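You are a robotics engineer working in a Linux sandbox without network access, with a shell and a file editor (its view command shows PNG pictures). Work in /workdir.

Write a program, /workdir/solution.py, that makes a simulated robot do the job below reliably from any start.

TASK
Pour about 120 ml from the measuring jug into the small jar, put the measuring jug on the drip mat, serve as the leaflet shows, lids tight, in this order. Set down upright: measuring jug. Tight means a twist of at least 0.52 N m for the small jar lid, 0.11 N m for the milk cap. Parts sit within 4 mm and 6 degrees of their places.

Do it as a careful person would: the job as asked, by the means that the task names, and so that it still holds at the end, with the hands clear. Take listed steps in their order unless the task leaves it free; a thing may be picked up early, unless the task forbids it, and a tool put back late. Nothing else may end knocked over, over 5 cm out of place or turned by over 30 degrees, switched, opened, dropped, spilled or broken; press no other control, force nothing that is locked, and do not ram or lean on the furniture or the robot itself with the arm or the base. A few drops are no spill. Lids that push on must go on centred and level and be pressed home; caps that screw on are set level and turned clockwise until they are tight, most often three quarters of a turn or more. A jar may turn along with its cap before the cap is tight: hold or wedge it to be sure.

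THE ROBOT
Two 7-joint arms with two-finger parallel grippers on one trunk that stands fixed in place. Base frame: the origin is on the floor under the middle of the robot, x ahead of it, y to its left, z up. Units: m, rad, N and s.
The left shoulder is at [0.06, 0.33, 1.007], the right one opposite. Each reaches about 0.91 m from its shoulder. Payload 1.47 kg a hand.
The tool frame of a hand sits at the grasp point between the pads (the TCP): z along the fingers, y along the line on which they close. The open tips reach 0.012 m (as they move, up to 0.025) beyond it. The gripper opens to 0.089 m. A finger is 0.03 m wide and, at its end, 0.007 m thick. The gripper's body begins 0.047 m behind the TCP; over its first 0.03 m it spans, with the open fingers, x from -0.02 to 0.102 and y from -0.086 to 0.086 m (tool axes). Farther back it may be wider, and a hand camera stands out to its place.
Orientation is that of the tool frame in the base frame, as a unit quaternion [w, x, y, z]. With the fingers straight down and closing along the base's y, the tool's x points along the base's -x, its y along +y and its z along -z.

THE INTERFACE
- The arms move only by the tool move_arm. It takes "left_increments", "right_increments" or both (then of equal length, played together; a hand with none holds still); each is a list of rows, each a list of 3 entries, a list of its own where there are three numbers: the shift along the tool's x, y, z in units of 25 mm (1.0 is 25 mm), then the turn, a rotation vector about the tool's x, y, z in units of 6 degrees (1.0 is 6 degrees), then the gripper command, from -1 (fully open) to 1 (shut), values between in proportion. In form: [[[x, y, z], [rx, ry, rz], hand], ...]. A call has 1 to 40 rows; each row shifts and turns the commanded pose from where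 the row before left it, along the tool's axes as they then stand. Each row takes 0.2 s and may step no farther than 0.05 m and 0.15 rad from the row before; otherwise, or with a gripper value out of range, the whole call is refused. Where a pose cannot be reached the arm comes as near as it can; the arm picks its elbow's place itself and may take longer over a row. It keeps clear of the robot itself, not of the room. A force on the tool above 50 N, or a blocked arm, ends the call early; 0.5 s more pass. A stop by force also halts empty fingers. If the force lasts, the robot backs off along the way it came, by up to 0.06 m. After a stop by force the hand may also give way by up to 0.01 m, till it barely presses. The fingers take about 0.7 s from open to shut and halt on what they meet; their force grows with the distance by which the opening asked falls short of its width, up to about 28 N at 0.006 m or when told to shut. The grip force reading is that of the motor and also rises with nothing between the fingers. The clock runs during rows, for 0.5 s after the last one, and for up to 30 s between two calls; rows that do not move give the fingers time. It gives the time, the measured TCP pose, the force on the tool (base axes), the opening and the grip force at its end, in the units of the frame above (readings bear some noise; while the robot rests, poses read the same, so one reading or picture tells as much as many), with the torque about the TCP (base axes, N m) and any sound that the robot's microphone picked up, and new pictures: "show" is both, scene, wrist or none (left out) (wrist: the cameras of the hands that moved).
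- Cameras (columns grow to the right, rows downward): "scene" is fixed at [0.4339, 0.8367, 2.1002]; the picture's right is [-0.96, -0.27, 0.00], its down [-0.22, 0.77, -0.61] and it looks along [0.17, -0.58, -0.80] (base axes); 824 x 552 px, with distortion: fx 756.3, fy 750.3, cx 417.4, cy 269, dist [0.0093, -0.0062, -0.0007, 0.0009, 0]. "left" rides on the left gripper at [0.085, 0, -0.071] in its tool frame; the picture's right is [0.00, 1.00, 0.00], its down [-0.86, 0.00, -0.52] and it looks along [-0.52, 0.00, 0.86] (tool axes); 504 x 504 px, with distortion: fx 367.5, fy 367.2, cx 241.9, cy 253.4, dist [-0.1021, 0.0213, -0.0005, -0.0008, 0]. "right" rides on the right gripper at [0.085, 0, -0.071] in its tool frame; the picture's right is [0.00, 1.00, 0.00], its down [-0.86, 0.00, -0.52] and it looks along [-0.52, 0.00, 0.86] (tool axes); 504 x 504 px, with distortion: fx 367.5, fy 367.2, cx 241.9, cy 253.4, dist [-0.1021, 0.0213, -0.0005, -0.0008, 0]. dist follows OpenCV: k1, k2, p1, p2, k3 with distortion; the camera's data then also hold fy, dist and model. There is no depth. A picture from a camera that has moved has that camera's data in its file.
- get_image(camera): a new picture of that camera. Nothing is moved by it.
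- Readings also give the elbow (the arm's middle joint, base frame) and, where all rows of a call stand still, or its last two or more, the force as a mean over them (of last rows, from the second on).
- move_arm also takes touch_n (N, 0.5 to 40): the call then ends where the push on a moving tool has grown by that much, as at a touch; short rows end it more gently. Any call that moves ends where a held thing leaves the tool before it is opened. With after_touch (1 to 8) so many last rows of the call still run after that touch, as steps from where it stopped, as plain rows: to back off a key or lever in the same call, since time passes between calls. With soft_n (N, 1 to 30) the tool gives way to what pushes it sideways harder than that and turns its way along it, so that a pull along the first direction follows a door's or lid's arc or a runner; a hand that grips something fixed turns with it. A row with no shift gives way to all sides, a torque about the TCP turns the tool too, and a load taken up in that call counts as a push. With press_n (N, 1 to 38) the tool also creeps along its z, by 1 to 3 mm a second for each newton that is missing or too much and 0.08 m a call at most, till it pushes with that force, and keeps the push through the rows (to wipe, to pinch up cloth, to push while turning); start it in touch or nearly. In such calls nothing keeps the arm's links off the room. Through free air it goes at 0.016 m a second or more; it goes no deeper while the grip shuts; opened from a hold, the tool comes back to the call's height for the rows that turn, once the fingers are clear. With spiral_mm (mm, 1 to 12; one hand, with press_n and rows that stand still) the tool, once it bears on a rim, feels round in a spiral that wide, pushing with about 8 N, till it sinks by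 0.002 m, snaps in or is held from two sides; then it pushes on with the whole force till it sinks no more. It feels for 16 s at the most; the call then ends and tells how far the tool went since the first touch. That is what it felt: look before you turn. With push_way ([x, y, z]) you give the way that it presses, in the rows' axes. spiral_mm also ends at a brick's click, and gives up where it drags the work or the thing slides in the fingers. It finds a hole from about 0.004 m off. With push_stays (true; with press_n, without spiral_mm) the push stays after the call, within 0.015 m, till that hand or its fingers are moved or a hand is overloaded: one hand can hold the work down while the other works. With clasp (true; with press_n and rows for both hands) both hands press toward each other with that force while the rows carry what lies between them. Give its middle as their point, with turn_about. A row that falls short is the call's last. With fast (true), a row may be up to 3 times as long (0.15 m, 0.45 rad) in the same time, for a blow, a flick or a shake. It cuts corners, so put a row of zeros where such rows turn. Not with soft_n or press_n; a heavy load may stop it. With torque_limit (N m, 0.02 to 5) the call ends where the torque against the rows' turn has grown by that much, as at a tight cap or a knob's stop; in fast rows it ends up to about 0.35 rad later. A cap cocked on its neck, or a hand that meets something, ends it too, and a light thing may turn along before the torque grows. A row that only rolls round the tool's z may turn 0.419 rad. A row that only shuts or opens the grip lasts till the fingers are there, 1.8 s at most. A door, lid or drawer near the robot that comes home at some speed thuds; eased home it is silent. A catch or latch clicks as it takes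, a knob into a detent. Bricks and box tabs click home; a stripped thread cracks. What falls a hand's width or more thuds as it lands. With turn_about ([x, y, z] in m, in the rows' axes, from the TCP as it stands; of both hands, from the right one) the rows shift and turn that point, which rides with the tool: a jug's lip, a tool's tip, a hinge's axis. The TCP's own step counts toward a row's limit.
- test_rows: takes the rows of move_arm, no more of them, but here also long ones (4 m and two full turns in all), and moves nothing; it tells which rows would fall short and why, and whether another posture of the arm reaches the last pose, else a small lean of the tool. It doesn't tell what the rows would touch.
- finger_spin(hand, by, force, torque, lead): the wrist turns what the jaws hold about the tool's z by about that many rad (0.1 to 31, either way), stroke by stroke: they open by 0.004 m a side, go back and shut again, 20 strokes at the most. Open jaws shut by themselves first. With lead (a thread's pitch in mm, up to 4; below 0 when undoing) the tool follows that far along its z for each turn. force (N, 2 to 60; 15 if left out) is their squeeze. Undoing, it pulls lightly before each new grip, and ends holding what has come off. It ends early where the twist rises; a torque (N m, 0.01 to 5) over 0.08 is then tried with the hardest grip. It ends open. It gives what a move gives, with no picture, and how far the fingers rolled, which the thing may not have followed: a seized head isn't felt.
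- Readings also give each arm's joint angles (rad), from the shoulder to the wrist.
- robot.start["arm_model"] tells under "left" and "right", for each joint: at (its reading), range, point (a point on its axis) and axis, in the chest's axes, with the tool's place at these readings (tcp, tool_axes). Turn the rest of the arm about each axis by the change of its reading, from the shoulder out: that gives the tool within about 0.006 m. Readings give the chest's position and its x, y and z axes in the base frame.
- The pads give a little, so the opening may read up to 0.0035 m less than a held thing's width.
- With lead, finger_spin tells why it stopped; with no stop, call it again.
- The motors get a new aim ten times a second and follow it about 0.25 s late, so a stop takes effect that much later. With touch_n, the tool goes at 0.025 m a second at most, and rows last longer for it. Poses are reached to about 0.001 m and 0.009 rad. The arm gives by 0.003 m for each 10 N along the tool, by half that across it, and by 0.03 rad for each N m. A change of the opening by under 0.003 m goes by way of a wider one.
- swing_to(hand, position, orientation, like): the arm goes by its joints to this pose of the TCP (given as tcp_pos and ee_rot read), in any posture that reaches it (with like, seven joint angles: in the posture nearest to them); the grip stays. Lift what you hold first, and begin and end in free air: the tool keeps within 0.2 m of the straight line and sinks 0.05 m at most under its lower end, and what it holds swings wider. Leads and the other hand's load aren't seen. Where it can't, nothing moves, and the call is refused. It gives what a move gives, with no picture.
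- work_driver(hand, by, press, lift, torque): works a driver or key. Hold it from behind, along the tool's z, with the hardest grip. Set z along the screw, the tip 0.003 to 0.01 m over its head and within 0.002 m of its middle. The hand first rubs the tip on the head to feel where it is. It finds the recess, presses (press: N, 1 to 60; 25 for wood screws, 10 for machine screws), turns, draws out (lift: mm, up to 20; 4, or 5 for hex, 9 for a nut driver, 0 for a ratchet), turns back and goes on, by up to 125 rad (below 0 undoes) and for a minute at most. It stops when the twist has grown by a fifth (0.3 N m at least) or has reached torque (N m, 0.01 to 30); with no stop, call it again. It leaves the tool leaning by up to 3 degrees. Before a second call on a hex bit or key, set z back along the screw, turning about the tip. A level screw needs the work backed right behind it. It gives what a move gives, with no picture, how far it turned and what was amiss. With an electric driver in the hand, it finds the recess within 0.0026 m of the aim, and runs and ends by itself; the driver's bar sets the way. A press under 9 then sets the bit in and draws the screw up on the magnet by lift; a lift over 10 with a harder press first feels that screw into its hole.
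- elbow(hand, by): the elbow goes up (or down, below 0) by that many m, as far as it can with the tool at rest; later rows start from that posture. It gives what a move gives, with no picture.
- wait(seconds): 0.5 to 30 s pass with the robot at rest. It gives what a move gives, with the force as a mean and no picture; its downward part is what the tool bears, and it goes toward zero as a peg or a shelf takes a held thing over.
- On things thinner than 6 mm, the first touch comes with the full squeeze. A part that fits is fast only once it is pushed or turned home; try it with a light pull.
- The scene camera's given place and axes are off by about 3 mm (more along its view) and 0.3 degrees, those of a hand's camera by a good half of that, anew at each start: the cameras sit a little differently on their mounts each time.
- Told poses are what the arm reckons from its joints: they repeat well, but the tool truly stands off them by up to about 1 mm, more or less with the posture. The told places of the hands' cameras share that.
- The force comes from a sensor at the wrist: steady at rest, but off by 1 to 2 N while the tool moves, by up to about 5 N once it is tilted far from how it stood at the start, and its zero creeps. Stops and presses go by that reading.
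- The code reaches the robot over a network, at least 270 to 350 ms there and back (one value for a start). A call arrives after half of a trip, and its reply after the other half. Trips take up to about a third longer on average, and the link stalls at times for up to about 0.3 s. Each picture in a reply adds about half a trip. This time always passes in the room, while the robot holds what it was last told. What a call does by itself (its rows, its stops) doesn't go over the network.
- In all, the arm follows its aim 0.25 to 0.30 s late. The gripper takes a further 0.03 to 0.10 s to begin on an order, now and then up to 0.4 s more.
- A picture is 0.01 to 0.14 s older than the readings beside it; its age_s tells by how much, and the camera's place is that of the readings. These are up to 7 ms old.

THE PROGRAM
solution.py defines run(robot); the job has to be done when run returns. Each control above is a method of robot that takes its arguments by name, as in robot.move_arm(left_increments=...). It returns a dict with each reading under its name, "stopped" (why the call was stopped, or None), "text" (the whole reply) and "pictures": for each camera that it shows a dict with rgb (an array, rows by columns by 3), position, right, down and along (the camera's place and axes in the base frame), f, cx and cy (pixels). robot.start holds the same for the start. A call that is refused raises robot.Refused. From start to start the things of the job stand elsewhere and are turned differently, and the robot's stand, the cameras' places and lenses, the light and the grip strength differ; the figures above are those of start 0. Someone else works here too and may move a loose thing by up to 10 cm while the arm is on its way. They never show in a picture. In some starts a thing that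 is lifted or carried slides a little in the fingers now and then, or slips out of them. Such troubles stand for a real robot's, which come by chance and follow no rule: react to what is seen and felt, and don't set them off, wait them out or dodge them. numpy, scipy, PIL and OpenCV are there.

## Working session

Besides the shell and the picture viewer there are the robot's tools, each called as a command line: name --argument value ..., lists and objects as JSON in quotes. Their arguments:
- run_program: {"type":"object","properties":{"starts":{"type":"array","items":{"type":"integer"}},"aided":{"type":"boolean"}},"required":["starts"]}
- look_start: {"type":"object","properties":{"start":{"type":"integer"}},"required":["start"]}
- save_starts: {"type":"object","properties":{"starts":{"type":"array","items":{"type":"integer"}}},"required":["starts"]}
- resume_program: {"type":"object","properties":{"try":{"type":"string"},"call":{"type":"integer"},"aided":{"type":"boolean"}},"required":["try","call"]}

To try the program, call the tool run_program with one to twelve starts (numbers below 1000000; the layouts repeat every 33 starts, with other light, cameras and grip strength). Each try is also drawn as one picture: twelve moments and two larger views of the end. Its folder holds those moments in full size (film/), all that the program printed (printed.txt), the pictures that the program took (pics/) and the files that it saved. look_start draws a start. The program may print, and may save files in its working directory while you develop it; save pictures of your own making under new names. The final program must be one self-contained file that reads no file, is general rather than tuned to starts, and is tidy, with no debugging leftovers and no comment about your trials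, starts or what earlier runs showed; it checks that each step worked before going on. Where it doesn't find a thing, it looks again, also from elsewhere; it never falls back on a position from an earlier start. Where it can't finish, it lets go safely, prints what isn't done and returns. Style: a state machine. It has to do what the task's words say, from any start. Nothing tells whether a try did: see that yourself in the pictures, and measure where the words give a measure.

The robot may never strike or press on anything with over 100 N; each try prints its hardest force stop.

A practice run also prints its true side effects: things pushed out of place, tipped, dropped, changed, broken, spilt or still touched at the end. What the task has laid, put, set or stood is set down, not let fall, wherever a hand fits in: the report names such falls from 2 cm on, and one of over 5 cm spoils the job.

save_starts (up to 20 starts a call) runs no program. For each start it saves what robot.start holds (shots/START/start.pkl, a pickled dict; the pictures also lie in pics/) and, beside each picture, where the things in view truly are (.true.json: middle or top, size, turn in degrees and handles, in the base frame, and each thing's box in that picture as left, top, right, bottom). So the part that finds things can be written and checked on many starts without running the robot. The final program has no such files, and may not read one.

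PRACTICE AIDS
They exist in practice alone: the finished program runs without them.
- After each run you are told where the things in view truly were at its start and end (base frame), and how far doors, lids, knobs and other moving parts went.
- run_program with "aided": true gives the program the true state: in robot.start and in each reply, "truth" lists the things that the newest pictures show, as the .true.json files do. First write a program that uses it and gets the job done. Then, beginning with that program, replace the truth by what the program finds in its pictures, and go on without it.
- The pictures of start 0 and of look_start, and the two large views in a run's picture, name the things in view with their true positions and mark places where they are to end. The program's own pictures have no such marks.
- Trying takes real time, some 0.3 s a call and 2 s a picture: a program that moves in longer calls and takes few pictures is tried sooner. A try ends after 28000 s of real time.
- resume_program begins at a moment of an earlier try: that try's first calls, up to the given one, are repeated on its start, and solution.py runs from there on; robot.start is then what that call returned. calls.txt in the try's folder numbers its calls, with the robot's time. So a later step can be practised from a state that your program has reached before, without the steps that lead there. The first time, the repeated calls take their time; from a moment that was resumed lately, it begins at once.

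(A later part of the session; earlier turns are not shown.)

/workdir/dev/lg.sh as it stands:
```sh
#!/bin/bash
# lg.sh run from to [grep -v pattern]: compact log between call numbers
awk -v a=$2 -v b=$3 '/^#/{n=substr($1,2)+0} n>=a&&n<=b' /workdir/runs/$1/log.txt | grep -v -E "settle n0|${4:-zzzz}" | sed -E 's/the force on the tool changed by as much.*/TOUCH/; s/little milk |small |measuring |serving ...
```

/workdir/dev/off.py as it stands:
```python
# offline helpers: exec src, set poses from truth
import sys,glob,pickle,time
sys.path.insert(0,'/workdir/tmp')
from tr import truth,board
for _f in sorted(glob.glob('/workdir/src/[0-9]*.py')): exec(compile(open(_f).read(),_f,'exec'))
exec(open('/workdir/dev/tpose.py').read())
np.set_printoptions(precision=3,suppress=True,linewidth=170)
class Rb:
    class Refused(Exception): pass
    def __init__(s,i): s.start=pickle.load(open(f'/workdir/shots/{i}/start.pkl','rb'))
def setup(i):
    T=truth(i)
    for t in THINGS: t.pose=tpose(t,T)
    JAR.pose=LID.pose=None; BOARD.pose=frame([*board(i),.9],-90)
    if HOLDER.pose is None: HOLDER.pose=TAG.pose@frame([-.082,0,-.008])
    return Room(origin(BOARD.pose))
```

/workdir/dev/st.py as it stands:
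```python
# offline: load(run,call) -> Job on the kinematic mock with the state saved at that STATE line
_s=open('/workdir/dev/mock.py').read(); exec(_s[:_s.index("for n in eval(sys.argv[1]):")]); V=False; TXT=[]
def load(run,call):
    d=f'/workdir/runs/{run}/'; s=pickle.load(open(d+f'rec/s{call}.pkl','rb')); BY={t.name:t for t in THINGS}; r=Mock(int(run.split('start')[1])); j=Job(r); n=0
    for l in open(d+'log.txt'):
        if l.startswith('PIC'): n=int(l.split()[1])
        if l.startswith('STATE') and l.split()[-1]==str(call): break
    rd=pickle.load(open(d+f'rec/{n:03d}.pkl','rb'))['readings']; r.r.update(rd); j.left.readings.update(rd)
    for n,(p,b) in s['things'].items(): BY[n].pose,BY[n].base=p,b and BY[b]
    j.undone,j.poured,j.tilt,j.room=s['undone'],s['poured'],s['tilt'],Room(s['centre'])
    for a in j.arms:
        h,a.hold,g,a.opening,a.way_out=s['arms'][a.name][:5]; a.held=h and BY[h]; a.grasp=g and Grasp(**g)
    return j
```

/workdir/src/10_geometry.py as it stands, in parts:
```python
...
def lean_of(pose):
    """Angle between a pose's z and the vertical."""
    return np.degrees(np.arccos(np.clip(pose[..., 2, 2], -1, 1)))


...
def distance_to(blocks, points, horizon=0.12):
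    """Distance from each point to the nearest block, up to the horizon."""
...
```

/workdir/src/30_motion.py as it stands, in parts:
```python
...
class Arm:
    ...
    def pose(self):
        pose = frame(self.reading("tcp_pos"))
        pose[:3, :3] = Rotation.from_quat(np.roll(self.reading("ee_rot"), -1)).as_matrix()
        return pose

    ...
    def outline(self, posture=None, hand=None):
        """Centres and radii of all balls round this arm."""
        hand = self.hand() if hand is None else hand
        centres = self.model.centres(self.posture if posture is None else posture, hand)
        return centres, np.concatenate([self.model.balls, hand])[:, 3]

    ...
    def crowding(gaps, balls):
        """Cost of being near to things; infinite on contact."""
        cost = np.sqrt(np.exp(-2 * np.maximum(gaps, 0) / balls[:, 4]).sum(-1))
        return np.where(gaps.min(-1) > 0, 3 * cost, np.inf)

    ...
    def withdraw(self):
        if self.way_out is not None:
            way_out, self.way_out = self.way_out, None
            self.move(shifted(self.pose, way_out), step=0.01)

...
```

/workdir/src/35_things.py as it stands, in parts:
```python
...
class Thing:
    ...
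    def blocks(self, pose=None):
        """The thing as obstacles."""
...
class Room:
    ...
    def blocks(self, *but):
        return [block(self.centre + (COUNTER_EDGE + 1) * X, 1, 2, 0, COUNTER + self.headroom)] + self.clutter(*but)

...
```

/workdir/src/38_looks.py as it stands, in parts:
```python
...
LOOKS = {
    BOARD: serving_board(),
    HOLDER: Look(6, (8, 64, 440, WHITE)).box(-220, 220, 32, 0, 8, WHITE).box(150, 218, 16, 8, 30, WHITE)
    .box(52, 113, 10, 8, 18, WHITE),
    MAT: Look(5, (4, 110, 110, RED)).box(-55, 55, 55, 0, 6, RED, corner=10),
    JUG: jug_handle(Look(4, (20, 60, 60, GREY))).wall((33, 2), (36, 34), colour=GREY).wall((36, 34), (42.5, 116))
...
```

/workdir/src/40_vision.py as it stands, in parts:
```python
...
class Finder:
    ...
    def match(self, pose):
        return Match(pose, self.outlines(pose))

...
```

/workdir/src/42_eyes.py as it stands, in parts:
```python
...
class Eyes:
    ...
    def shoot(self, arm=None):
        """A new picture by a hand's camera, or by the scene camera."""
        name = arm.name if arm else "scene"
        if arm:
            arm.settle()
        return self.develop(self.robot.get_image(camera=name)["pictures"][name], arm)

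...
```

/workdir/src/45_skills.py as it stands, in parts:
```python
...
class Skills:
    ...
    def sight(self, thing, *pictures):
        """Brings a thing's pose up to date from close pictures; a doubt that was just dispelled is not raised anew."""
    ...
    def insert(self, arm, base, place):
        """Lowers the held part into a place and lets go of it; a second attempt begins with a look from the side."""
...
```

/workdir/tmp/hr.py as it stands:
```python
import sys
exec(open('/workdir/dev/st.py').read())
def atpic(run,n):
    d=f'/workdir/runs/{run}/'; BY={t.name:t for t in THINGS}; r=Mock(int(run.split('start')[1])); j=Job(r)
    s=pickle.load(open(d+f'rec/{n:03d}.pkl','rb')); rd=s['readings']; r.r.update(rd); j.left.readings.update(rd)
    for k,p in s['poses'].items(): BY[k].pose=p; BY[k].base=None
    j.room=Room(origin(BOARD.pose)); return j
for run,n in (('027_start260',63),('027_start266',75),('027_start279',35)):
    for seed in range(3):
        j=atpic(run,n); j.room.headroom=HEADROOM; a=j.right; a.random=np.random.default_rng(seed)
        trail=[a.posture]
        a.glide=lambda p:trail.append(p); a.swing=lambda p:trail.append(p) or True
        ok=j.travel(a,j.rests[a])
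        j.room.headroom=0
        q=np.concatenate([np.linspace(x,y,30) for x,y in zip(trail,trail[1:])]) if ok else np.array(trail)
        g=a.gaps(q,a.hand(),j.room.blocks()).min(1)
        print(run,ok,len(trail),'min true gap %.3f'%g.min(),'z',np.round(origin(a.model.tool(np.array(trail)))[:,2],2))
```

```bash
cd /workdir && python - <<'EOF'
import sys; sys.path.insert(0,'/workdir/dev'); from ed import Ed
e=Ed(30)
e('''    def gaps(self, postures, hand, blocks, other=None, margin=0.0):
        """Free distance of every ball in each posture from the room, the other arm and the arm itself."""
        centres, radii = self.outline(postures, hand)
        gaps = distance_to(blocks, centres) - radii
''','''    def gaps(self, postures, hand, blocks, other=None, margin=0.0, dips=0.0):
        """Free distance of every ball in each posture from the room, the other arm and the arm itself.

        The first block is the counter with its headroom, into which the balls may reach by dips.
        """
        centres, radii = self.outline(postures, hand)
        gaps = np.minimum(distance_to(blocks[:1], centres) + dips, distance_to(blocks[1:], centres)) - radii
''')
e('''    def swing_cost(self, start, end, hand, blocks, floor):
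''','''    @staticmethod
    def swing_cost(start, end, crowding_in):
''')
e('''        gaps = self.gaps(start + shares * (end - start), hand, blocks, margin=margin) - floor
        return 1 + span + self.crowding(gaps, np.concatenate([self.model.balls, hand])).max()

    def exits(self, posture, hand, blocks, floor):
''','''        return 1 + span + crowding_in(start + shares * (end - start), margin).max()

    def exits(self, posture, crowding_in):
''')
e('''        gaps = self.gaps(np.vstack([posture, trails[sound]]), hand, blocks) - floor
        here, *crowding[sound] = self.crowding(gaps, np.concatenate([self.model.balls, hand]))
''','''        here, *crowding[sound] = crowding_in(np.vstack([posture, trails[sound]]))
''')
e('''    def route(self, goal, blocks, upright, count):
''','''    def crowding_between(self, ends, hand, blocks):
        """A function for the crowding in postures, which lets each ball stay as near to things as at the ends."""
        centres, radii = self.outline(ends, hand)
        dips = np.maximum(radii - distance_to(blocks[:1], centres), 0).max(0)
        floor = np.minimum(self.gaps(ends, hand, blocks, dips=dips).min(0) - 0.002, 0)

        def crowding_in(postures, margin=0.0):
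            gaps = self.gaps(postures, hand, blocks, margin=margin, dips=dips) - floor
            return self.crowding(gaps, np.concatenate([self.model.balls, hand]))

        return crowding_in

    def route(self, goal, blocks, upright, count):
''')
e('''        floor = np.minimum(self.gaps(np.array([start, goal]), hand, blocks).min(0) - 0.002, 0)
        (first, out), (last, home) = (self.exits(end, hand, blocks, floor) for end in (start, goal))
''','''        crowding_in = self.crowding_between(np.array([start, goal]), hand, blocks)
        (first, out), (last, home) = (self.exits(end, crowding_in) for end in (start, goal))
''')
e("self.swing_cost(nodes[a], nodes[b], hand, blocks, floor)","self.swing_cost(nodes[a], nodes[b], crowding_in)")
EOF
grep -n "swing_cost\|\.exits" dev/*.py | head; python tmp/hr.py
```

```text
dev/mock.py:48:            E,c=s.exits(q,hand,a[1],floor); C,rad=s.outline(E,hand)
dev/mock.py:50:        from collections import Counter; K=Counter(); _sc=Arm.swing_cost
dev/mock.py:56:        Arm.swing_cost=sc; r=_rt(s,*a); Arm.swing_cost=_sc; print(' stops',r is not None,K.most_common(8),sum(K.values()))
027_start260 True 5 min true gap 0.019 z [0.99 1.08 1.34 1.22 1.22]
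027_start260 True 5 min true gap 0.019 z [0.99 1.02 1.12 1.22 1.22]
027_start260 True 5 min true gap 0.019 z [0.99 1.03 1.3  1.22 1.22]
027_start266 True 4 min true gap 0.015 z [0.99 1.09 1.22 1.22]
027_start266 True 4 min true gap 0.015 z [0.99 1.09 1.22 1.22]
027_start266 True 4 min true gap 0.015 z [0.99 1.09 1.22 1.22]
027_start279 True 5 min true gap 0.018 z [1.01 1.06 1.24 1.22 1.22]
027_start279 True 5 min true gap 0.034 z [1.01 1.05 1.32 1.22 1.22]
027_start279 True 5 min true gap 0.018 z [1.01 1.05 1.23 1.22 1.22]
```

```bash
cd /workdir && cat runs/027_start277/printed.txt | cut -c1-150 | head -30; dev/lg.sh 027_start277 107 200 | cut -c1-330 | head -90
```

```text
[#44 pic12] DROPPED milk bottle [0.54  0.312 0.995]
[#45 pic12] seat_bottle: the milk bottle slipped out of the fingers
[#107 pic22] DROPPED milk cap [0.575 0.478 0.968]
[#108 pic22] fit_cap: the milk cap slipped out of the fingers
[#142 pic30] fit_cap: the milk cap is in doubt: it has moved
[#153 pic33] fit_cap: the milk cap is in doubt: it has moved
[#281 pic51] fit_cap: the milk cap did not go into its place
[#388 pic55] fit_cap: the milk cap did not go into its place
[#453 pic60] fit_cap: the milk cap did not go into its place
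[#596 pic67] fit_cap: the milk cap did not go into its place
[#642 pic72] DEV TIME LIMIT; undone ['pouring', 'jug on the mat', 'small jar', 'jar lid', 'milk cap', 'syrup vial', 'cork', 'straw', 'stirrer', 'order

#107 225.2 l travel/<genexpr>/grip n1 [.5724,.4798,.9985] [.1,-.6,.0] [.11,.01,.02] .0 19.1 y-37.9 
!! DROPPED cap [.575 .478 .968]
#108 227.7 l travel/<genexpr>/swing n0 [.6282,.2308,1.0528] [-.1,-.5,-.2] [.08,-.02,.01] .0 18.7 y-59.2 
!! fit_cap: the cap slipped out of the fingers
#109 229.8 l recover/free_hands/grip n1 [.6281,.2283,1.0528] [.0,-.4,-.1] [.07,.0,.0] .02 .1 y-59.2 
#110 231.4 l travel/glide/move n3 [.5958,.234,1.0828] [.3,-.5,-.1] [.09,.05,.0] .02 .1 y-59.2 
#111 236.4 l travel/<genexpr>/swing n0 [.5109,.4044,1.1427] [.2,.0,-.1] [.0,.03,.0] .02 .0 y149.7 
#112 238.1 l locate/look_at/grip n1 [.511,.4043,1.1426] [.3,-.4,-.2] [.06,.05,.01] .0887 .1 y150.2 | P23l | FIND cap 1p q0.73 h1 [.569 .478 .914] err(-.0,-.6,.0) lean180.0/180 cpu0.3
#114 245.3 l travel/<genexpr>/swing n0 [.5453,.4377,1.0079] [.5,-.8,.3] [.12,.07,.04] .0887 .0 y-120.0 | P24l | FIND cap 2p q0.72 h1 [.569 .479 .914] err(.1,-.2,.2) lean180.0/180 cpu0.7
#117 250.9 l travel/<genexpr>/swing n0 [.5216,.5061,.9705] [-.3,-.8,.3] [.13,-.01,.09] .0887 .1 y-30.1 
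#118 252.4 l seize/close_on/grip n1 [.5217,.5061,.9707] [-.8,-1.0,.7] [.17,-.02,.14] .0484 .1 y-29.8 | P25l | TRACK cap l0.54 c0.48 n504 moved[.5 .3 .1] err(.6,.1,.3) lean180.0/180
#120 254.2 l seize/close_on/move n1 [.5309,.5017,.9597] [-.3,-1.0,.6] [.17,.02,.12] .0484 .0 y-30.0 
#121 257.1 l seize/close_on/reach_in n10 touch_n=7 [.5598,.4846,.929] [-.5,-1.0,1.0] [.17,.04,.12] .0484 .0 y-30.0 
#122 258.8 l close_on/squeeze/grip n1 [.5595,.4848,.929] [-.4,-.8,.8] [.15,.03,.11] .0336 24.9 y-30.0 
#123 260.7 l lift/withdraw/move n5 [.5594,.4855,.9742] [-.3,-.8,.6] [.14,.02,.1] .0336 24.6 y-30.0 
#124 262.5 l travel/glide/move n3 [.5308,.4748,1.0061] [-.7,-.9,.4] [.14,-.03,.12] .0336 24.5 y-30.6 
#125 266.9 l travel/<genexpr>/swing n0 [.5831,.4968,.9803] [-.8,-1.2,-.4] [.11,-.1,.13] .0336 25.2 y120.0 | P26l | INHAND cap l0.42 n499 moved[1.1 -.1 -1.3] [-. . -.] err(-1.3,1.0,-.1) lean90.2/90 was(-.4,-.4,-.1) lean90.2/90
#128 270.6 l rearrange/set_down/move n4 [.5834,.4962,.9453] [-1.0,-.6,-.1] [.07,-.12,.11] .0336 25.2 y119.7 
#129 273.3 l rearrange/set_down/lower n9 touch_n=4 [.5834,.4955,.9294] [-.8,-.6,.0] [.1,-.08,.09] .0336 25.1 y119.7 
#130 275.1 l set_down/release/grip n1 [.5834,.4956,.9295] [-.9,-.6,.0] [.09,-.1,.11] .0476 .1 y119.8 
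#131 277.1 l release/withdraw/move n6 [.5623,.5321,.9717] [-.9,-.8,-.3] [.08,-.1,.11] .0476 .0 y119.7 | P27l | TRACK cap l0.58 c0.48 n513 moved[-5.8 -3.1 -.] err(-.6,-.0,1.0) lean89.8/90
#134 282.0 l travel/<genexpr>/swing n0 [.542,.4872,1.0179] [.0,-.5,-.1] [.08,.0,.03] .0476 .1 y164.8 
#135 283.6 l close_up/look_at/grip n1 [.5419,.4873,1.0178] [.3,-.5,.0] [.09,.06,.03] .0884 .1 y164.8 | P28l | FIND cap 1p q0.82 h1 [.59 .469 .917] err(-1.3,.2,1.0) lean90.0/90 cpu0.3 | OTHER POSTURE [.93 .02 -1.07 1.92 -.18 1.07 -2.16] [.279 .012 -.415 1.925 -.195 1.072 -2.15]
#137 290.9 l travel/<genexpr>/swing n0 [.5633,.4344,1.0181] [.1,-.6,.3] [.09,.03,.03] .0884 .0 y-120.1 | P29l | FIND cap 2p q0.80 h1 [.591 .469 .917] err(-.6,.1,.7) lean90.0/90 cpu0.6
#140 298.9 l travel/<genexpr>/swing n0 [.5557,.5308,.9731] [-1.0,-.2,.2] [.06,-.1,.09] .0884 .0 y119.7 
#141 300.4 l seize/close_on/grip n1 [.556,.5306,.9724] [-1.0,-.6,.0] [.09,-.1,.11] .0484 .1 y119.7 | P30l | TRACK cap l0.86 c0.04 n320 moved[-7.5 13.7 .2] err(-1.3,1.6,1.0) lean90.0/90
!! fit_cap: the cap is in doubt: it has moved
#143 302.6 l travel/glide/move n3 [.5558,.5295,1.0179] [-.9,-.7,.1] [.1,-.08,.11] .0484 .0 y119.7 
#144 305.3 l travel/<genexpr>/swing n0 [.4865,.5016,1.1523] [.2,-.6,-.4] [.08,.03,.0] .0484 .0 y165.1 
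#145 306.7 l locate/look_at/grip n1 [.4864,.5019,1.1526] [.3,-.7,-.3] [.11,.04,.0] .0884 .2 y165.1 | P31l | FIND cap 1p q0.78 h1 [.585 .481 .917] err(.0,-.3,1.0) lean90.0/90 cpu0.3
#147 314.2 l travel/<genexpr>/swing n0 [.5543,.4414,1.0184] [.3,-.6,.2] [.1,.05,.03] .0884 .1 y-135.1 | P32l | FIND cap 2p q0.79 h1 [.584 .481 .917] err(-.3,-.4,1.0) lean90.0/90 cpu0.6
#150 323.1 l travel/<genexpr>/swing n0 [.587,.4139,1.0061] [-.1,-1.1,.3] [.09,-.03,-.05] .0884 .1 y117.7 
#151 324.6 l travel/glide/move n3 [.6176,.4194,.973] [-.4,-1.2,-.4] [.18,-.02,-.09] .0884 .0 y118.4 
#152 326.2 l seize/close_on/grip n1 [.6175,.419,.9718] [-.2,-1.1,-.3] [.15,-.02,-.07] .0484 .0 y118.2 | P33l | TRACK cap l0.70 c0.76 n286 moved[6.6 -12.1 .] err(-.3,-.1,1.0) lean90.1/90
!! fit_cap: the cap is in doubt: it has moved
#154 328.9 l travel/glide/move n5 [.5562,.4099,1.0382] [-.2,-1.0,-.1] [.12,-.01,-.06] .0484 .0 y118.7 
#155 331.2 l travel/<genexpr>/swing n0 [.4831,.4743,1.1983] [.0,-.3,.0] [.06,.01,.0] .0484 .1 y179.9 
#156 332.7 l travel/glide/move n3 [.4827,.475,1.1522] [-.3,-.2,-.1] [.03,-.03,.01] .0484 .1 y179.9 
#157 334.3 l locate/look_at/grip n1 [.4826,.4753,1.1521] [.0,.1,-.3] [-.01,.0,.01] .0884 .0 y179.9 | P34l | FIND cap 1p q0.46 h1 [.588 .472 .919] err(3.7,-3.6,-2.6) lean149.8/90 cpu1.1
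#159 342.7 l travel/<genexpr>/swing n0 [.5682,.4306,1.0142] [.2,-.5,.1] [.08,.04,.03] .0884 .1 y-119.8 | P35l | FIND cap 2p q0.77 h1 [.584 .481 .917] err(-.3,-.5,1.1) lean90.0/90 cpu0.5
#162 351.2 l travel/<genexpr>/swing n0 [.5572,.4094,1.0389] [-.4,-1.1,.0] [.13,-.04,-.08] .0884 .1 y118.4 
#163 353.1 l travel/glide/move n5 [.6175,.418,.9728] [-.1,-1.4,.0] [.14,-.01,-.05] .0884 .1 y118.4 
#164 354.7 l seize/close_on/grip n1 [.6171,.4184,.9727] [-.1,-1.1,-.2] [.14,.0,-.06] .0484 .2 y118.3 | P36l | TRACK cap l0.70 c0.77 n284 moved[6.5 -11.9 .] err(-.5,-.1,1.1) lean90.1/90
#166 356.3 l seize/close_on/move n1 [.613,.4277,.9622] [-.6,-1.5,-.2] [.18,-.06,-.11] .0484 .0 y118.4 
#167 359.3 l seize/close_on/reach_in n10 touch_n=7 [.5979,.4554,.9312] [-.4,-.9,-.3] [.13,-.03,-.07] .0484 .1 y117.8 
#168 360.6 l close_on/squeeze/grip n1 [.5977,.4558,.931] [-.3,-1.1,-.2] [.14,-.02,-.07] .0328 24.9 y117.8 
#169 362.6 l lift/withdraw/move n5 [.5975,.4559,.9755] [-.7,-.8,-.4] [.13,-.05,-.09] .0328 24.4 y117.8 
#170 364.3 l travel/<genexpr>/swing n0 [.6434,.4581,.9829] [-.1,-1.1,.4] [.09,-.01,.01] .0328 24.6 y89.9 | P37l | INHAND cap l0.76 n352 moved[-.6 -.1 2.6] [-. .7 .] err(-.6,1.4,-2.5) lean89.8/90 was(-.6,-.0,-.3) lean89.8/90
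#173 368.0 l rearrange/set_down/move n4 [.6437,.4555,.9501] [-.1,-1.3,.7] [.07,-.01,.02] .0328 25.5 y89.0 
#174 370.7 l rearrange/set_down/lower n9 touch_n=4 [.6434,.4553,.9333] [-.2,-1.2,.4] [.09,-.03,.01] .0328 24.7 y89.0 
#175 371.9 l set_down/release/grip n1 [.6435,.4552,.9334] [-.3,-1.2,.3] [.1,-.04,-.01] .0481 .0 y88.5 
#176 374.3 l release/withdraw/move n7 [.6417,.4135,.9767] [-.5,-1.1,.5] [.08,-.05,-.02] .0481 .0 y88.5 | P38l | TRACK cap l0.16 c0.01 n276 moved[.6 -11.8 -.] err(10.6,21.2,10.0) lean90.3/180
#179 378.4 l travel/<genexpr>/swing n0 [.5986,.491,1.0176] [-.4,-.5,.6] [.08,-.02,.03] .0481 .1 y165.2 
#180 379.8 l close_up/look_at/grip n1 [.5977,.4902,1.0181] [-.1,-.4,.2] [.06,.0,.02] .0887 .1 y165.1 | P39l | FIND cap 1p q0.65 h1 [.634 .444 .914] err(.1,-1.0,.0) lean180.0/180 cpu0.3
#182 387.4 l travel/<genexpr>/swing n0 [.5303,.4099,1.0717] [.2,-.4,.5] [.06,.05,.03] .0887 .0 y-150.0 
#183 389.3 l travel/glide/move n5 [.5938,.4205,1.0087] [.4,-.8,.8] [.1,.07,.05] .0887 .1 y-149.9 | P40l | FIND cap 2p q0.66 h1 [.634 .444 .914] err(-.3,-.5,.5) lean180.0/180 cpu0.6 | OTHER POSTURE [-.01 .03 -.42 2.19 1.08 .73 -1.73] [-.307 .03 -.131 2.189 1.068 .731 -1.726]
#186 394.9 l travel/<genexpr>/swing n0 [.5861,.4723,.9707] [-.6,-1.0,.6] [.16,-.01,.14] .0887 .1 y-29.9 
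#187 396.6 l seize/close_on/grip n1 [.5862,.4714,.9711] [-.5,-1.1,.8] [.18,.01,.14] .0481 .0 y-29.8 | P41l | TRACK cap l0.57 c0.48 n504 moved[-.3 .2 .1] err(-.6,-.4,.6) lean180.0/180
#189 398.4 l seize/close_on/move n1 [.5954,.4676,.9598] [-.6,-.8,.7] [.14,-.01,.12] .0481 .2 y-29.8 
#190 401.1 l seize/close_on/reach_in n9 touch_n=7 [.623,.4497,.9293] [-.8,-.9,.4] [.14,-.04,.14] .0481 .1 y-29.8 
#191 402.4 l close_on/squeeze/grip n1 [.6233,.45,.9294] [-.5,-.7,.8] [.14,.02,.1] .0328 25.1 y-30.2 
#192 404.4 l lift/withdraw/move n5 [.6218,.4504,.9736] [-.3,-.7,.7] [.14,.04,.1] .0328 25.2 y-30.0 
#193 409.0 l travel/<genexpr>/swing n0 [.5829,.5173,.9804] [-.9,-.6,-.2] [.05,-.1,.11] .0328 25.1 y119.8 | P42l | INHAND cap l0.42 n481 moved[1.2 .1 -.7] [. . .] err(-.7,1.5,-.6) lean90.1/90 was(-.1,.3,-.2) lean90.1/90
#196 412.8 l rearrange/set_down/move n4 [.5826,.5158,.946] [-1.3,-.6,-.1] [.07,-.14,.16] .0328 25.2 y119.7 
#197 415.5 l rearrange/set_down/lower n9 touch_n=4 [.5826,.5164,.9293] [-1.0,-.6,-.2] [.06,-.12,.13] .0328 24.9 y119.7 
#198 416.8 l set_down/release/grip n1 [.5826,.5163,.9292] [-1.0,-.7,.0] [.09,-.12,.14] .0481 .0 y119.8 
#199 418.9 l release/withdraw/move n6 [.5602,.5532,.9712] [-1.0,-.8,-.4] [.06,-.14,.13] .0481 .1 y119.7 | P43l | TRACK cap l0.59 c0.48 n508 moved[-.5 -.2 -.] err(-.8,.4,-.0) lean90.0/90 | OTHER POSTURE [.32 -.05 -.67 2. .06 .97 2.76] [.105 -.047 -.461 2.005 .07 .965 2.749]
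```

```bash
cd /workdir && dev/lg.sh 027_start277 200 300 | cut -c1-260 | grep -v "insert/move\|insert/lower" | head -50;  dev/lg.sh 027_start277 240 262 | cut -c1-200 | grep "insert/" | head -12
```

```text
 | P43l | TRACK cap l0.59 c0.48 n508 moved[-.5 -.2 -.] err(-.8,.4,-.0) lean90.0/90 | OTHER POSTURE [.32 -.05 -.67 2. .06 .97 2.76] [.105 -.047 -.461 2.005 .07 .965 2.749]
#202 424.0 l travel/<genexpr>/swing n0 [.5446,.4981,1.0179] [-.1,-.5,.4] [.08,.0,.03] .0481 .0 y179.9 
#203 425.6 l close_up/look_at/grip n1 [.5447,.4984,1.018] [-.2,-.5,.1] [.09,-.02,.03] .0887 .0 y179.9 | P44l | FIND cap 1p q0.70 h1 [.596 .492 .917] err(-.1,.3,-.0) lean90.0/90 cpu0.3
#205 429.7 l travel/<genexpr>/swing n0 [.5314,.4373,.987] [-.4,-1.8,1.5] [.0,.11,.18] .0887 .0 y44.3 | P45l | FIND cap 2p q0.74 h1 [.596 .492 .917] err(-.4,.3,.1) lean90.0/90 cpu0.6
#208 434.8 l travel/glide/move n5 [.4708,.4229,1.0518] [-.3,-1.9,1.3] [.03,.09,.19] .0887 .1 y44.5 
#209 438.3 l travel/<genexpr>/swing n0 [.5611,.5532,.9725] [-1.5,-.7,-.1] [.09,-.17,.17] .0887 .1 y119.3 
#210 439.8 l seize/close_on/grip n1 [.5609,.5531,.9725] [-1.1,-.6,-.2] [.06,-.13,.13] .0481 .0 y119.4 | P46l | TRACK cap l0.85 c0.01 n325 moved[-7.8 13.5 .2] err(-1.3,1.7,.3) lean90.0/90
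#212 441.5 l seize/close_on/move n1 [.5666,.5447,.9631] [-.9,-.8,.0] [.1,-.1,.11] .0484 .0 y119.9 
#213 444.4 l seize/close_on/reach_in n10 touch_n=7 [.5829,.516,.9305] [-1.0,-.9,-.2] [.1,-.12,.15] .0481 .1 y119.5 
#214 445.9 l close_on/squeeze/grip n1 [.5827,.5164,.9305] [-.9,-.8,.0] [.09,-.1,.12] .0325 24.8 y119.5 
#215 447.8 l lift/withdraw/move n5 [.5826,.5162,.9754] [-.8,-1.0,-.7] [.06,-.13,.13] .0325 24.8 y119.5 
#216 452.6 l travel/<genexpr>/swing n0 [.5803,.5519,.9745] [-.4,-1.2,.9] [.17,.04,.15] .0325 24.6 y-14.6 | P47l | INHAND cap l0.85 n216 moved[1.7 -. -.4] [. . -.] err(.2,.0,2.3) lean0.2/179 was(-.7,.2,.8) lean0.2/179
#219 456.4 l rearrange/set_down/move n4 [.5797,.5522,.9384] [-.4,-1.3,.9] [.18,.04,.16] .0325 24.8 y-15.5 
#220 458.9 l rearrange/set_down/lower n9 touch_n=4 [.5803,.5523,.9281] [-.6,-1.2,1.7] [.19,.05,.16] .0325 24.9 y-15.5 TOUCH
#221 460.5 l rearrange/set_down/lower n4 touch_n=4 [.5803,.5523,.9281] [-.4,-1.1,1.9] [.19,.07,.14] .0325 25.0 y-15.5 TOUCH
#222 461.8 l set_down/release/grip n1 [.5803,.5523,.928] [-.4,-1.3,1.1] [.19,.06,.16] .0476 .1 y-15.5 
#223 463.9 l release/withdraw/move n6 [.5394,.5627,.9703] [-.4,-1.3,.5] [.18,.01,.16] .0476 .1 y-15.4 | P48l | TRACK cap l0.71 c0.44 n317 moved[-.4 -. 14.2] err?
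#226 469.4 l travel/<genexpr>/swing n0 [.5866,.5366,.9897] [-.2,-1.0,-.1] [.16,-.03,.02] .0476 .0 y-120.1 | P49l | TRACK cap l0.78 c0.26 n329 moved[-.1 -.6 14.1] err?
#229 472.5 l seize/close_on/move n1 [.5884,.5388,.9748] [-.1,-.6,.4] [.08,.0,.01] .0476 .0 y-120.1 
#230 475.2 l seize/close_on/reach_in n9 touch_n=7 [.5928,.5452,.9306] [.1,-.8,-.1] [.12,.01,.02] .0476 .1 y-120.7 
#231 476.7 l close_on/squeeze/grip n1 [.5928,.5451,.9304] [.0,-.9,.1] [.13,.01,.03] .0336 25.5 y-120.7 
#232 478.6 l lift/withdraw/move n5 [.5931,.5455,.9761] [.4,-.6,-.6] [.11,.05,.02] .0336 24.4 y-120.7 
#233 480.3 l travel/<genexpr>/swing n0 [.627,.223,1.0527] [.4,-.7,-.1] [.11,.07,.04] .0325 25.4 y-165.1 | P50l | INHAND cap l0.74 n298 moved[.7 -. -1.] [.2 .7 -.] err(-.4,-.3,.3) lean0.6/179 was(.5,-.0,-.5) lean0.1/179 | TRACK bottle l0.82 c0.87 n386 moved[-.2
!! fit_cap: the cap did not go into its place
#282 548.4 l free_hands/withdraw/move n5 [.6285,.2245,1.0653] [.1,-.5,.0] [.07,.03,.03] .0325 25.1 y-164.9 
#283 550.9 l travel/<genexpr>/swing n0 [.6297,.2237,1.0964] [.0,-.2,.1] [.03,.0,.01] .0325 24.7 y-105.2 
#284 552.3 l travel/glide/move n3 [.6297,.2233,1.0521] [.2,-.5,.1] [.07,.04,.02] .0325 24.8 y-105.1 | P52l | INHAND cap l0.77 n299 moved[-.1 -. .1] [.1 .3 .] err(.2,-.5,-.3) lean0.2/179 was(.2,-.6,-.2) lean0.1/179 | TRACK bottle l0.83 c0.67 n386 moved[.5 -.5 -
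#287 558.2 r travel/<genexpr>/swing n0 [.341,-.072,1.2474] [-.1,-2.8,.4] [.12,.04,.27] .0887 .0 y17.4 
#288 560.5 r travel/<genexpr>/swing n0 [.5052,.2258,1.0615] [-.5,-2.9,1.8] [.01,.28,.45] .0887 .0 y-16.8 | P53r
#291 565.2 r travel/glide/move n5 [.4635,.1748,1.1226] [-.5,-2.8,1.2] [-.01,.17,.42] .0887 .0 y-9.5 
#292 567.7 r travel/<genexpr>/swing n0 [.4154,-.3754,1.2825] [-.6,-1.1,.2] [.12,-.05,.05] .0887 .1 y-32.2 
#293 569.9 r travel/<genexpr>/swing n0 [.1993,-.6195,1.22] [.1,-.8,-.5] [.11,.02,.0] .0887 .0 y-50.1 | P54l | INHAND cap l0.76 n347 moved[-.4 -. .4] [.1 .3 .] err(.3,-.4,-.7) lean0.5/179 was(.1,-.8,-.3) lean0.2/179
#241 489.9 l seat/insert/move n1 [.6281,.2243,1.0189] [.2,-.4,.0] [.06,.05,.02] .0325 24.7 y-164.9 
#243 493.2 l seat/insert/lower n10 touch_n=4 [.6276,.2245,1.0157] [-.2,-.2,.9] [.06,.03,.02] .0325 24.8 y-164.9 TOUCH
#244 494.8 l seat/insert/lower n9 touch_n=4 [.6279,.2244,1.0157] [-.2,-.1,.8] [.05,.02,.02] .0325 25.4 y-164.9 TOUCH
#245 496.1 l seat/insert/move n2 [.628,.2244,1.02] [.1,-.3,.0] [.05,.01,.02] .0325 25.4 y-164.9 
#246 497.3 l seat/insert/move n1 [.6285,.2255,1.0185] [.0,-.6,-.1] [.09,.0,.02] .0325 24.5 y-164.9 
#248 499.7 l seat/insert/move n1 [.6293,.225,1.0183] [-.1,-.2,.0] [.05,-.01,.03] .0325 25.0 y-164.9 
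#249 501.5 l seat/insert/lower n10 touch_n=4 [.6296,.225,1.0159] [-.3,-.5,.8] [.1,.02,.03] .0325 24.7 y-164.9 TOUCH
#250 503.2 l seat/insert/lower n9 touch_n=4 [.6299,.2249,1.0159] [-.1,-.4,.6] [.09,.03,.03] .0325 24.8 y-164.9 TOUCH
#251 504.5 l seat/insert/move n2 [.6296,.2249,1.02] [.1,-.5,.2] [.09,.03,.02] .0325 24.5 y-164.9 
#252 505.6 l seat/insert/move n1 [.6279,.2258,1.0188] [.1,-.5,.3] [.09,.03,.02] .0325 24.9 y-164.9 
#254 508.2 l seat/insert/move n1 [.6295,.2263,1.0187] [.3,-.5,.3] [.09,.05,.03] .0325 25.3 y-164.9 
#256 511.4 l seat/insert/lower n10 touch_n=4 [.6296,.2261,1.0159] [-.2,-.4,.6] [.09,.03,.03] .0325 25.0 y-164.9 TOUCH
```

```bash
cd /workdir && python - <<'EOF'
import sys; sys.path.insert(0,'/workdir/dev'); from ed import Ed
e=Ed(42)
e('''        """Turns a match of a lid or cap over if the wrong side is hollow; that side is darker within its rim."""
        radius, vote = LOOKS[lid].profile[0, 0], 0.0
''','''        """Turns a match of a lid or cap over if the wrong side is hollow; that side is darker within its rim.

        On its edge both sides are in the shade, so there it keeps the way that it is believed to face.
        """
        on_edge = lid.pose is not None and 60 < lean_of(lid.pose) < 120
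        radius, vote = LOOKS[lid].profile[0, 0], -2 * lid.pose[:3, 2] @ match.pose[:3, 2] if on_edge else 0.0
''')
e=Ed(45)
e('''        arm.withdraw()
        self.sight(thing, self.eyes.shoot(arm))

    def place_plans''','''        arm.withdraw()
        self.confirmed.discard(thing)
        self.sight(thing, self.eyes.shoot(arm))

    def place_plans''')
EOF
cat dev/exp_drop.py; cat dev/vis.py | head -50; cat tmp/t2.py; for r in runs/027*; do echo $r; grep -E "straw|stirrer|tag" $r/printed.txt | cut -c1-120 | head -4; done
```

```text
# dev only: drop parts on purpose to exercise the recovery
import os
_NO=int(os.getcwd().split('start')[-1].split('_')[0]); _RNG=np.random.default_rng(_NO)
_DROP=[{STRAW,STIRRER,TAG},{BOTTLE,CAP,VIAL,CORK},{STRAW,STIRRER,TAG},{LID,TAG}][_NO%4]
_swing=Arm.swing
def _w(s,posture,splits=2):
    if s.held in _DROP and lean_of(s.pose@s.hold)<10 and apart(s.model.tool(posture),s.pose)>.05:
        _DROP.discard(s.held); _swing(s,s.posture+_RNG.uniform(.15,.6)*(posture-s.posture))
        s.grip(min(s.width+.02,OPEN)); s.call('wait',seconds=.5); s.grip(0); print('DROPPED',s.held.name,origin(s.pose@s.hold).round(3)); _swing(s,posture); s.check_grip()
    return _swing(s,posture,splits)
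Arm.swing=_w
_sv=Job.survey
def survey(j): n=_sv(j); return [j.seat_straw,j.seat_bottle,j.seat_straw,n][_NO%4]
Job.survey=survey
if _NO%4==1:
    def fit_cap(j): j.seat(CAP); return j.seat_vial
    Job.fit_cap=fit_cap; Job.seat_straw=None
if _NO%4==3: Job.take_jug=Job.seat_tag
Job.inspect=None
# offline vision helpers
exec(open('/workdir/dev/off.py').read())
import json,os,re
CAM=None
def tool_of(d):
    A=np.array([d['right'],d['down'],d['along']],float); c,s=np.cos(np.radians(31.12)),np.sin(np.radians(31.12))
    M=np.array([[0,1,0],[-c,0,-s],[-s,0,c]]); p=np.eye(4); p[:3,:3]=A.T@M; p[:3,3]=np.array(d['position'])-p[:3,:3]@[.085,0,-.0706]; return p
def rawpic(f):
    f=f.replace('.png',''); d=json.load(open(f+'.json')); d['rgb']=cv2.imread(f+'.png')[:,:,::-1].copy(); return d
def draw(pic,items,s=2,g=.7,crop=None,mask=False,size=None,text=''):
    im=(255*(pic.rgb[:,:,::-1]/255.)**g).astype(np.uint8)
    if mask: im[pic.free_depth<8]=im[pic.free_depth<8]//2+np.array([60,0,0],np.uint8)
    o=np.zeros(2)
    if crop is not None:
        P=np.concatenate([pic.project(ol.points) for ol in items]) if crop is True else pic.project(crop)
        if not len(P): P=np.array([[0,0],[500,500]])
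        c=(P.min(0)+P.max(0))/2; h=(P.max(0)-P.min(0)).max()/2*1.15+10; o=c-h; s=size/(2*h)
        im=cv2.warpAffine(im,np.array([[s,0,-s*o[0]],[0,s,-s*o[1]]]),(size,size),flags=cv2.INTER_CUBIC)
    else: im=cv2.warpAffine(im,np.array([[s,0,0],[0,s,0.]]),(int(im.shape[1]*s),int(im.shape[0]*s)),flags=cv2.INTER_CUBIC)
    for ol in items:
        for p in pic.project(ol.points): cv2.circle(im,tuple(np.round((p-o)*s*16).astype(int).tolist()),11,(0,255,255),-1,cv2.LINE_AA,4)
    cv2.putText(im,text,(2,12),0,.42,(255,255,0),1)
    return im
def sheet(ims,cols,f='/workdir/tmp/m.png'):
    H=max(i.shape[0] for i in ims);W=max(i.shape[1] for i in ims); ims=[np.pad(i,((0,H-i.shape[0]),(0,W-i.shape[1]),(0,0))) for i in ims]
    while len(ims)%cols: ims.append(ims[0]*0)
    cv2.imwrite(f,np.vstack([np.hstack(ims[i:i+cols]) for i in range(0,len(ims),cols)]))
def runpics(run):
    """[(file, hand, tcp, width, truth dict, context)] for the logged shots of an experiment run"""
    out=[]; last={}; files=sorted(f for f in glob.glob(f'/workdir/runs/{run}/pics/*.png') if '/000_' not in f); L=open(f'/workdir/runs/{run}/log.txt').read().split('\n')
    n=sum(l.startswith('PIC') for l in L); files=files[len(files)-n:]
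    for l in L:
        m=re.match(r'[\d.]+ ([lr]) (\S+) .*?(\[.*?\]) \[.*?\] \[.*?\] ([\d.]+)',l)
        if m: last[m[1]]=(np.array(eval(m[3])),float(m[4]),m[2])
        if l.startswith('PIC'):
            _,k,h=l.split(); k=int(k); out.append((files[k-1],h,*last[h[0]],{t['name']:t for t in json.load(open(f'/workdir/runs/{run}/truth{k:03d}.json'))}))
    return out
class FakeArm:
    def __init__(s,name): s.name=name; s.held=None
    def outline(s): return np.array([[0,0,-5.]]),np.array([.01])
def replay(run):
    """pictures of an old experiment run, developed; yields (file,arm,picture,ctx,truth)"""
    i=int(run.split('start')[1]); setup(i%33); r=Rb(i%33); A={h:FakeArm(h) for h in('left','right')}
    for h,a in A.items():
        d=rawpic(f'/workdir/runs/008_start{i}/pics/000_{h}'); r.start['pictures'][h]=d; a.pose=tool_of(d); a.width=.0888
    e=Eyes(r,list(A.values())); e.room=Room(origin(BOARD.pose)); TT={}
    for h,a in A.items(): e.develop(r.start['pictures'][h],a)
    for f,h,tcp,w,ctx,T in runpics(run):
        a=A[h]; d=rawpic(f); a.pose=tool_of(d); a.width=w; TT.update(T)
        for t in THINGS:
exec(open('/workdir/dev/vis.py').read())
R=Rec('022_start206'); P={}
for n in range(1,min(len(R.recs),40)+1): P[n]=R.pic(n)
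print({k:v for k,v in R.T.items() if 'jar' in k})
R.pic(15); near=CLOSED_JAR.middle; print(near)
def show(m,t0): print(m and (round(m.quality,2),round(m.lines,2),apply(m.pose,.051*Z).round(3),apply(m.pose,.098*Z).round(3),apply(m.pose,(.055,0,.05)).round(3),round(lean_of(m.pose))),round(time.process_time()-t0,1))
for ns,nr in ([13],near),([13,14,15],near),(range(16,22),None):
    t0=time.process_time(); m=R.eyes.find(CLOSED_JAR,[P[n] for n in ns],nr); show(m,t0)
if m:
    ims=[]
    for n in range(13,25):
        ol=R.eyes.finder(CLOSED_JAR,[P[n]]).outlines(m.pose)
        if ol and ol[0].lengths.sum()>100: ims.append(draw(P[n],ol,crop=True,size=360,text=str(n)))
    sheet(ims,4)
runs/027_start260
[#45 pic12] DROPPED straw [ 0.626 -0.086  0.996]
[#46 pic12] seat_straw: the straw slipped out of the fingers
[#101 pic24] seat_straw: the straw is in doubt: it was not found
[#146 pic36] seat_straw: the straw is in doubt: it was not found
runs/027_start261
[#228 pic42] Not done: pouring, jug on the mat, small jar, jar lid, milk cap, straw, stirrer, order tag
runs/027_start262
[#40 pic10] DROPPED straw [0.623 0.122 0.992]
[#41 pic10] seat_straw: the straw slipped out of the fingers
[#90 pic22] seat_straw: the straw is in doubt: it was not found
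[#113 pic26] seat_straw: the serving board is in doubt: it is not seen in its place
runs/027_start264
[#37 pic10] DROPPED straw [ 0.637 -0.035  0.977]
[#38 pic10] seat_straw: the straw slipped out of the fingers
[#48 pic12] seat_straw: no hand can get at the straw
[#48 pic12] seat_straw: no hand can get at the straw
runs/027_start266
[#44 pic12] DROPPED straw [ 0.524 -0.091  1.057]
[#45 pic12] seat_straw: the straw slipped out of the fingers
[#97 pic24] seat_straw: the straw is in doubt: it was not found
[#149 pic36] seat_straw: the straw is in doubt: it was not found
runs/027_start267
[#156 pic28] DROPPED order tag [0.602 0.14  0.967]
[#157 pic28] seat_tag: the order tag slipped out of the fingers
[#165 pic30] seat_tag: no hand can get at the order tag
[#165 pic30] seat_tag: no hand can get at the order tag
runs/027_start273
[#346 pic63] Not done: pouring, jug on the mat, small jar, jar lid, milk cap, straw, stirrer, order tag
runs/027_start274
[#56 pic13] DROPPED straw [0.578 0.063 0.986]
[#57 pic13] seat_straw: the straw slipped out of the fingers
[#107 pic25] seat_straw: the straw is in doubt: it was not found
[#164 pic37] seat_straw: the straw is in doubt: it was not found
runs/027_start277
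[#642 pic72] DEV TIME LIMIT; undone ['pouring', 'jug on the mat', 'small jar', 'jar lid', 'milk cap', 'syrup vial', 'cor
runs/027_start279
[#126 pic20] DROPPED order tag [0.538 0.079 0.971]
[#127 pic20] seat_tag: the order tag slipped out of the fingers
[#173 pic32] seat_tag: the order tag is in doubt: it was not found
[#225 pic44] seat_tag: the order tag is in doubt: it was not found
runs/027_start284
[#46 pic12] DROPPED straw [0.502 0.062 0.99 ]
[#47 pic12] seat_straw: the straw slipped out of the fingers
[#85 pic22] seat_straw: no hand can get at the straw
[#85 pic22] seat_straw: no hand can get at the straw
runs/027_start289
[#283 pic54] Not done: pouring, jug on the mat, small jar, jar lid, milk cap, straw, stirrer, order tag
```

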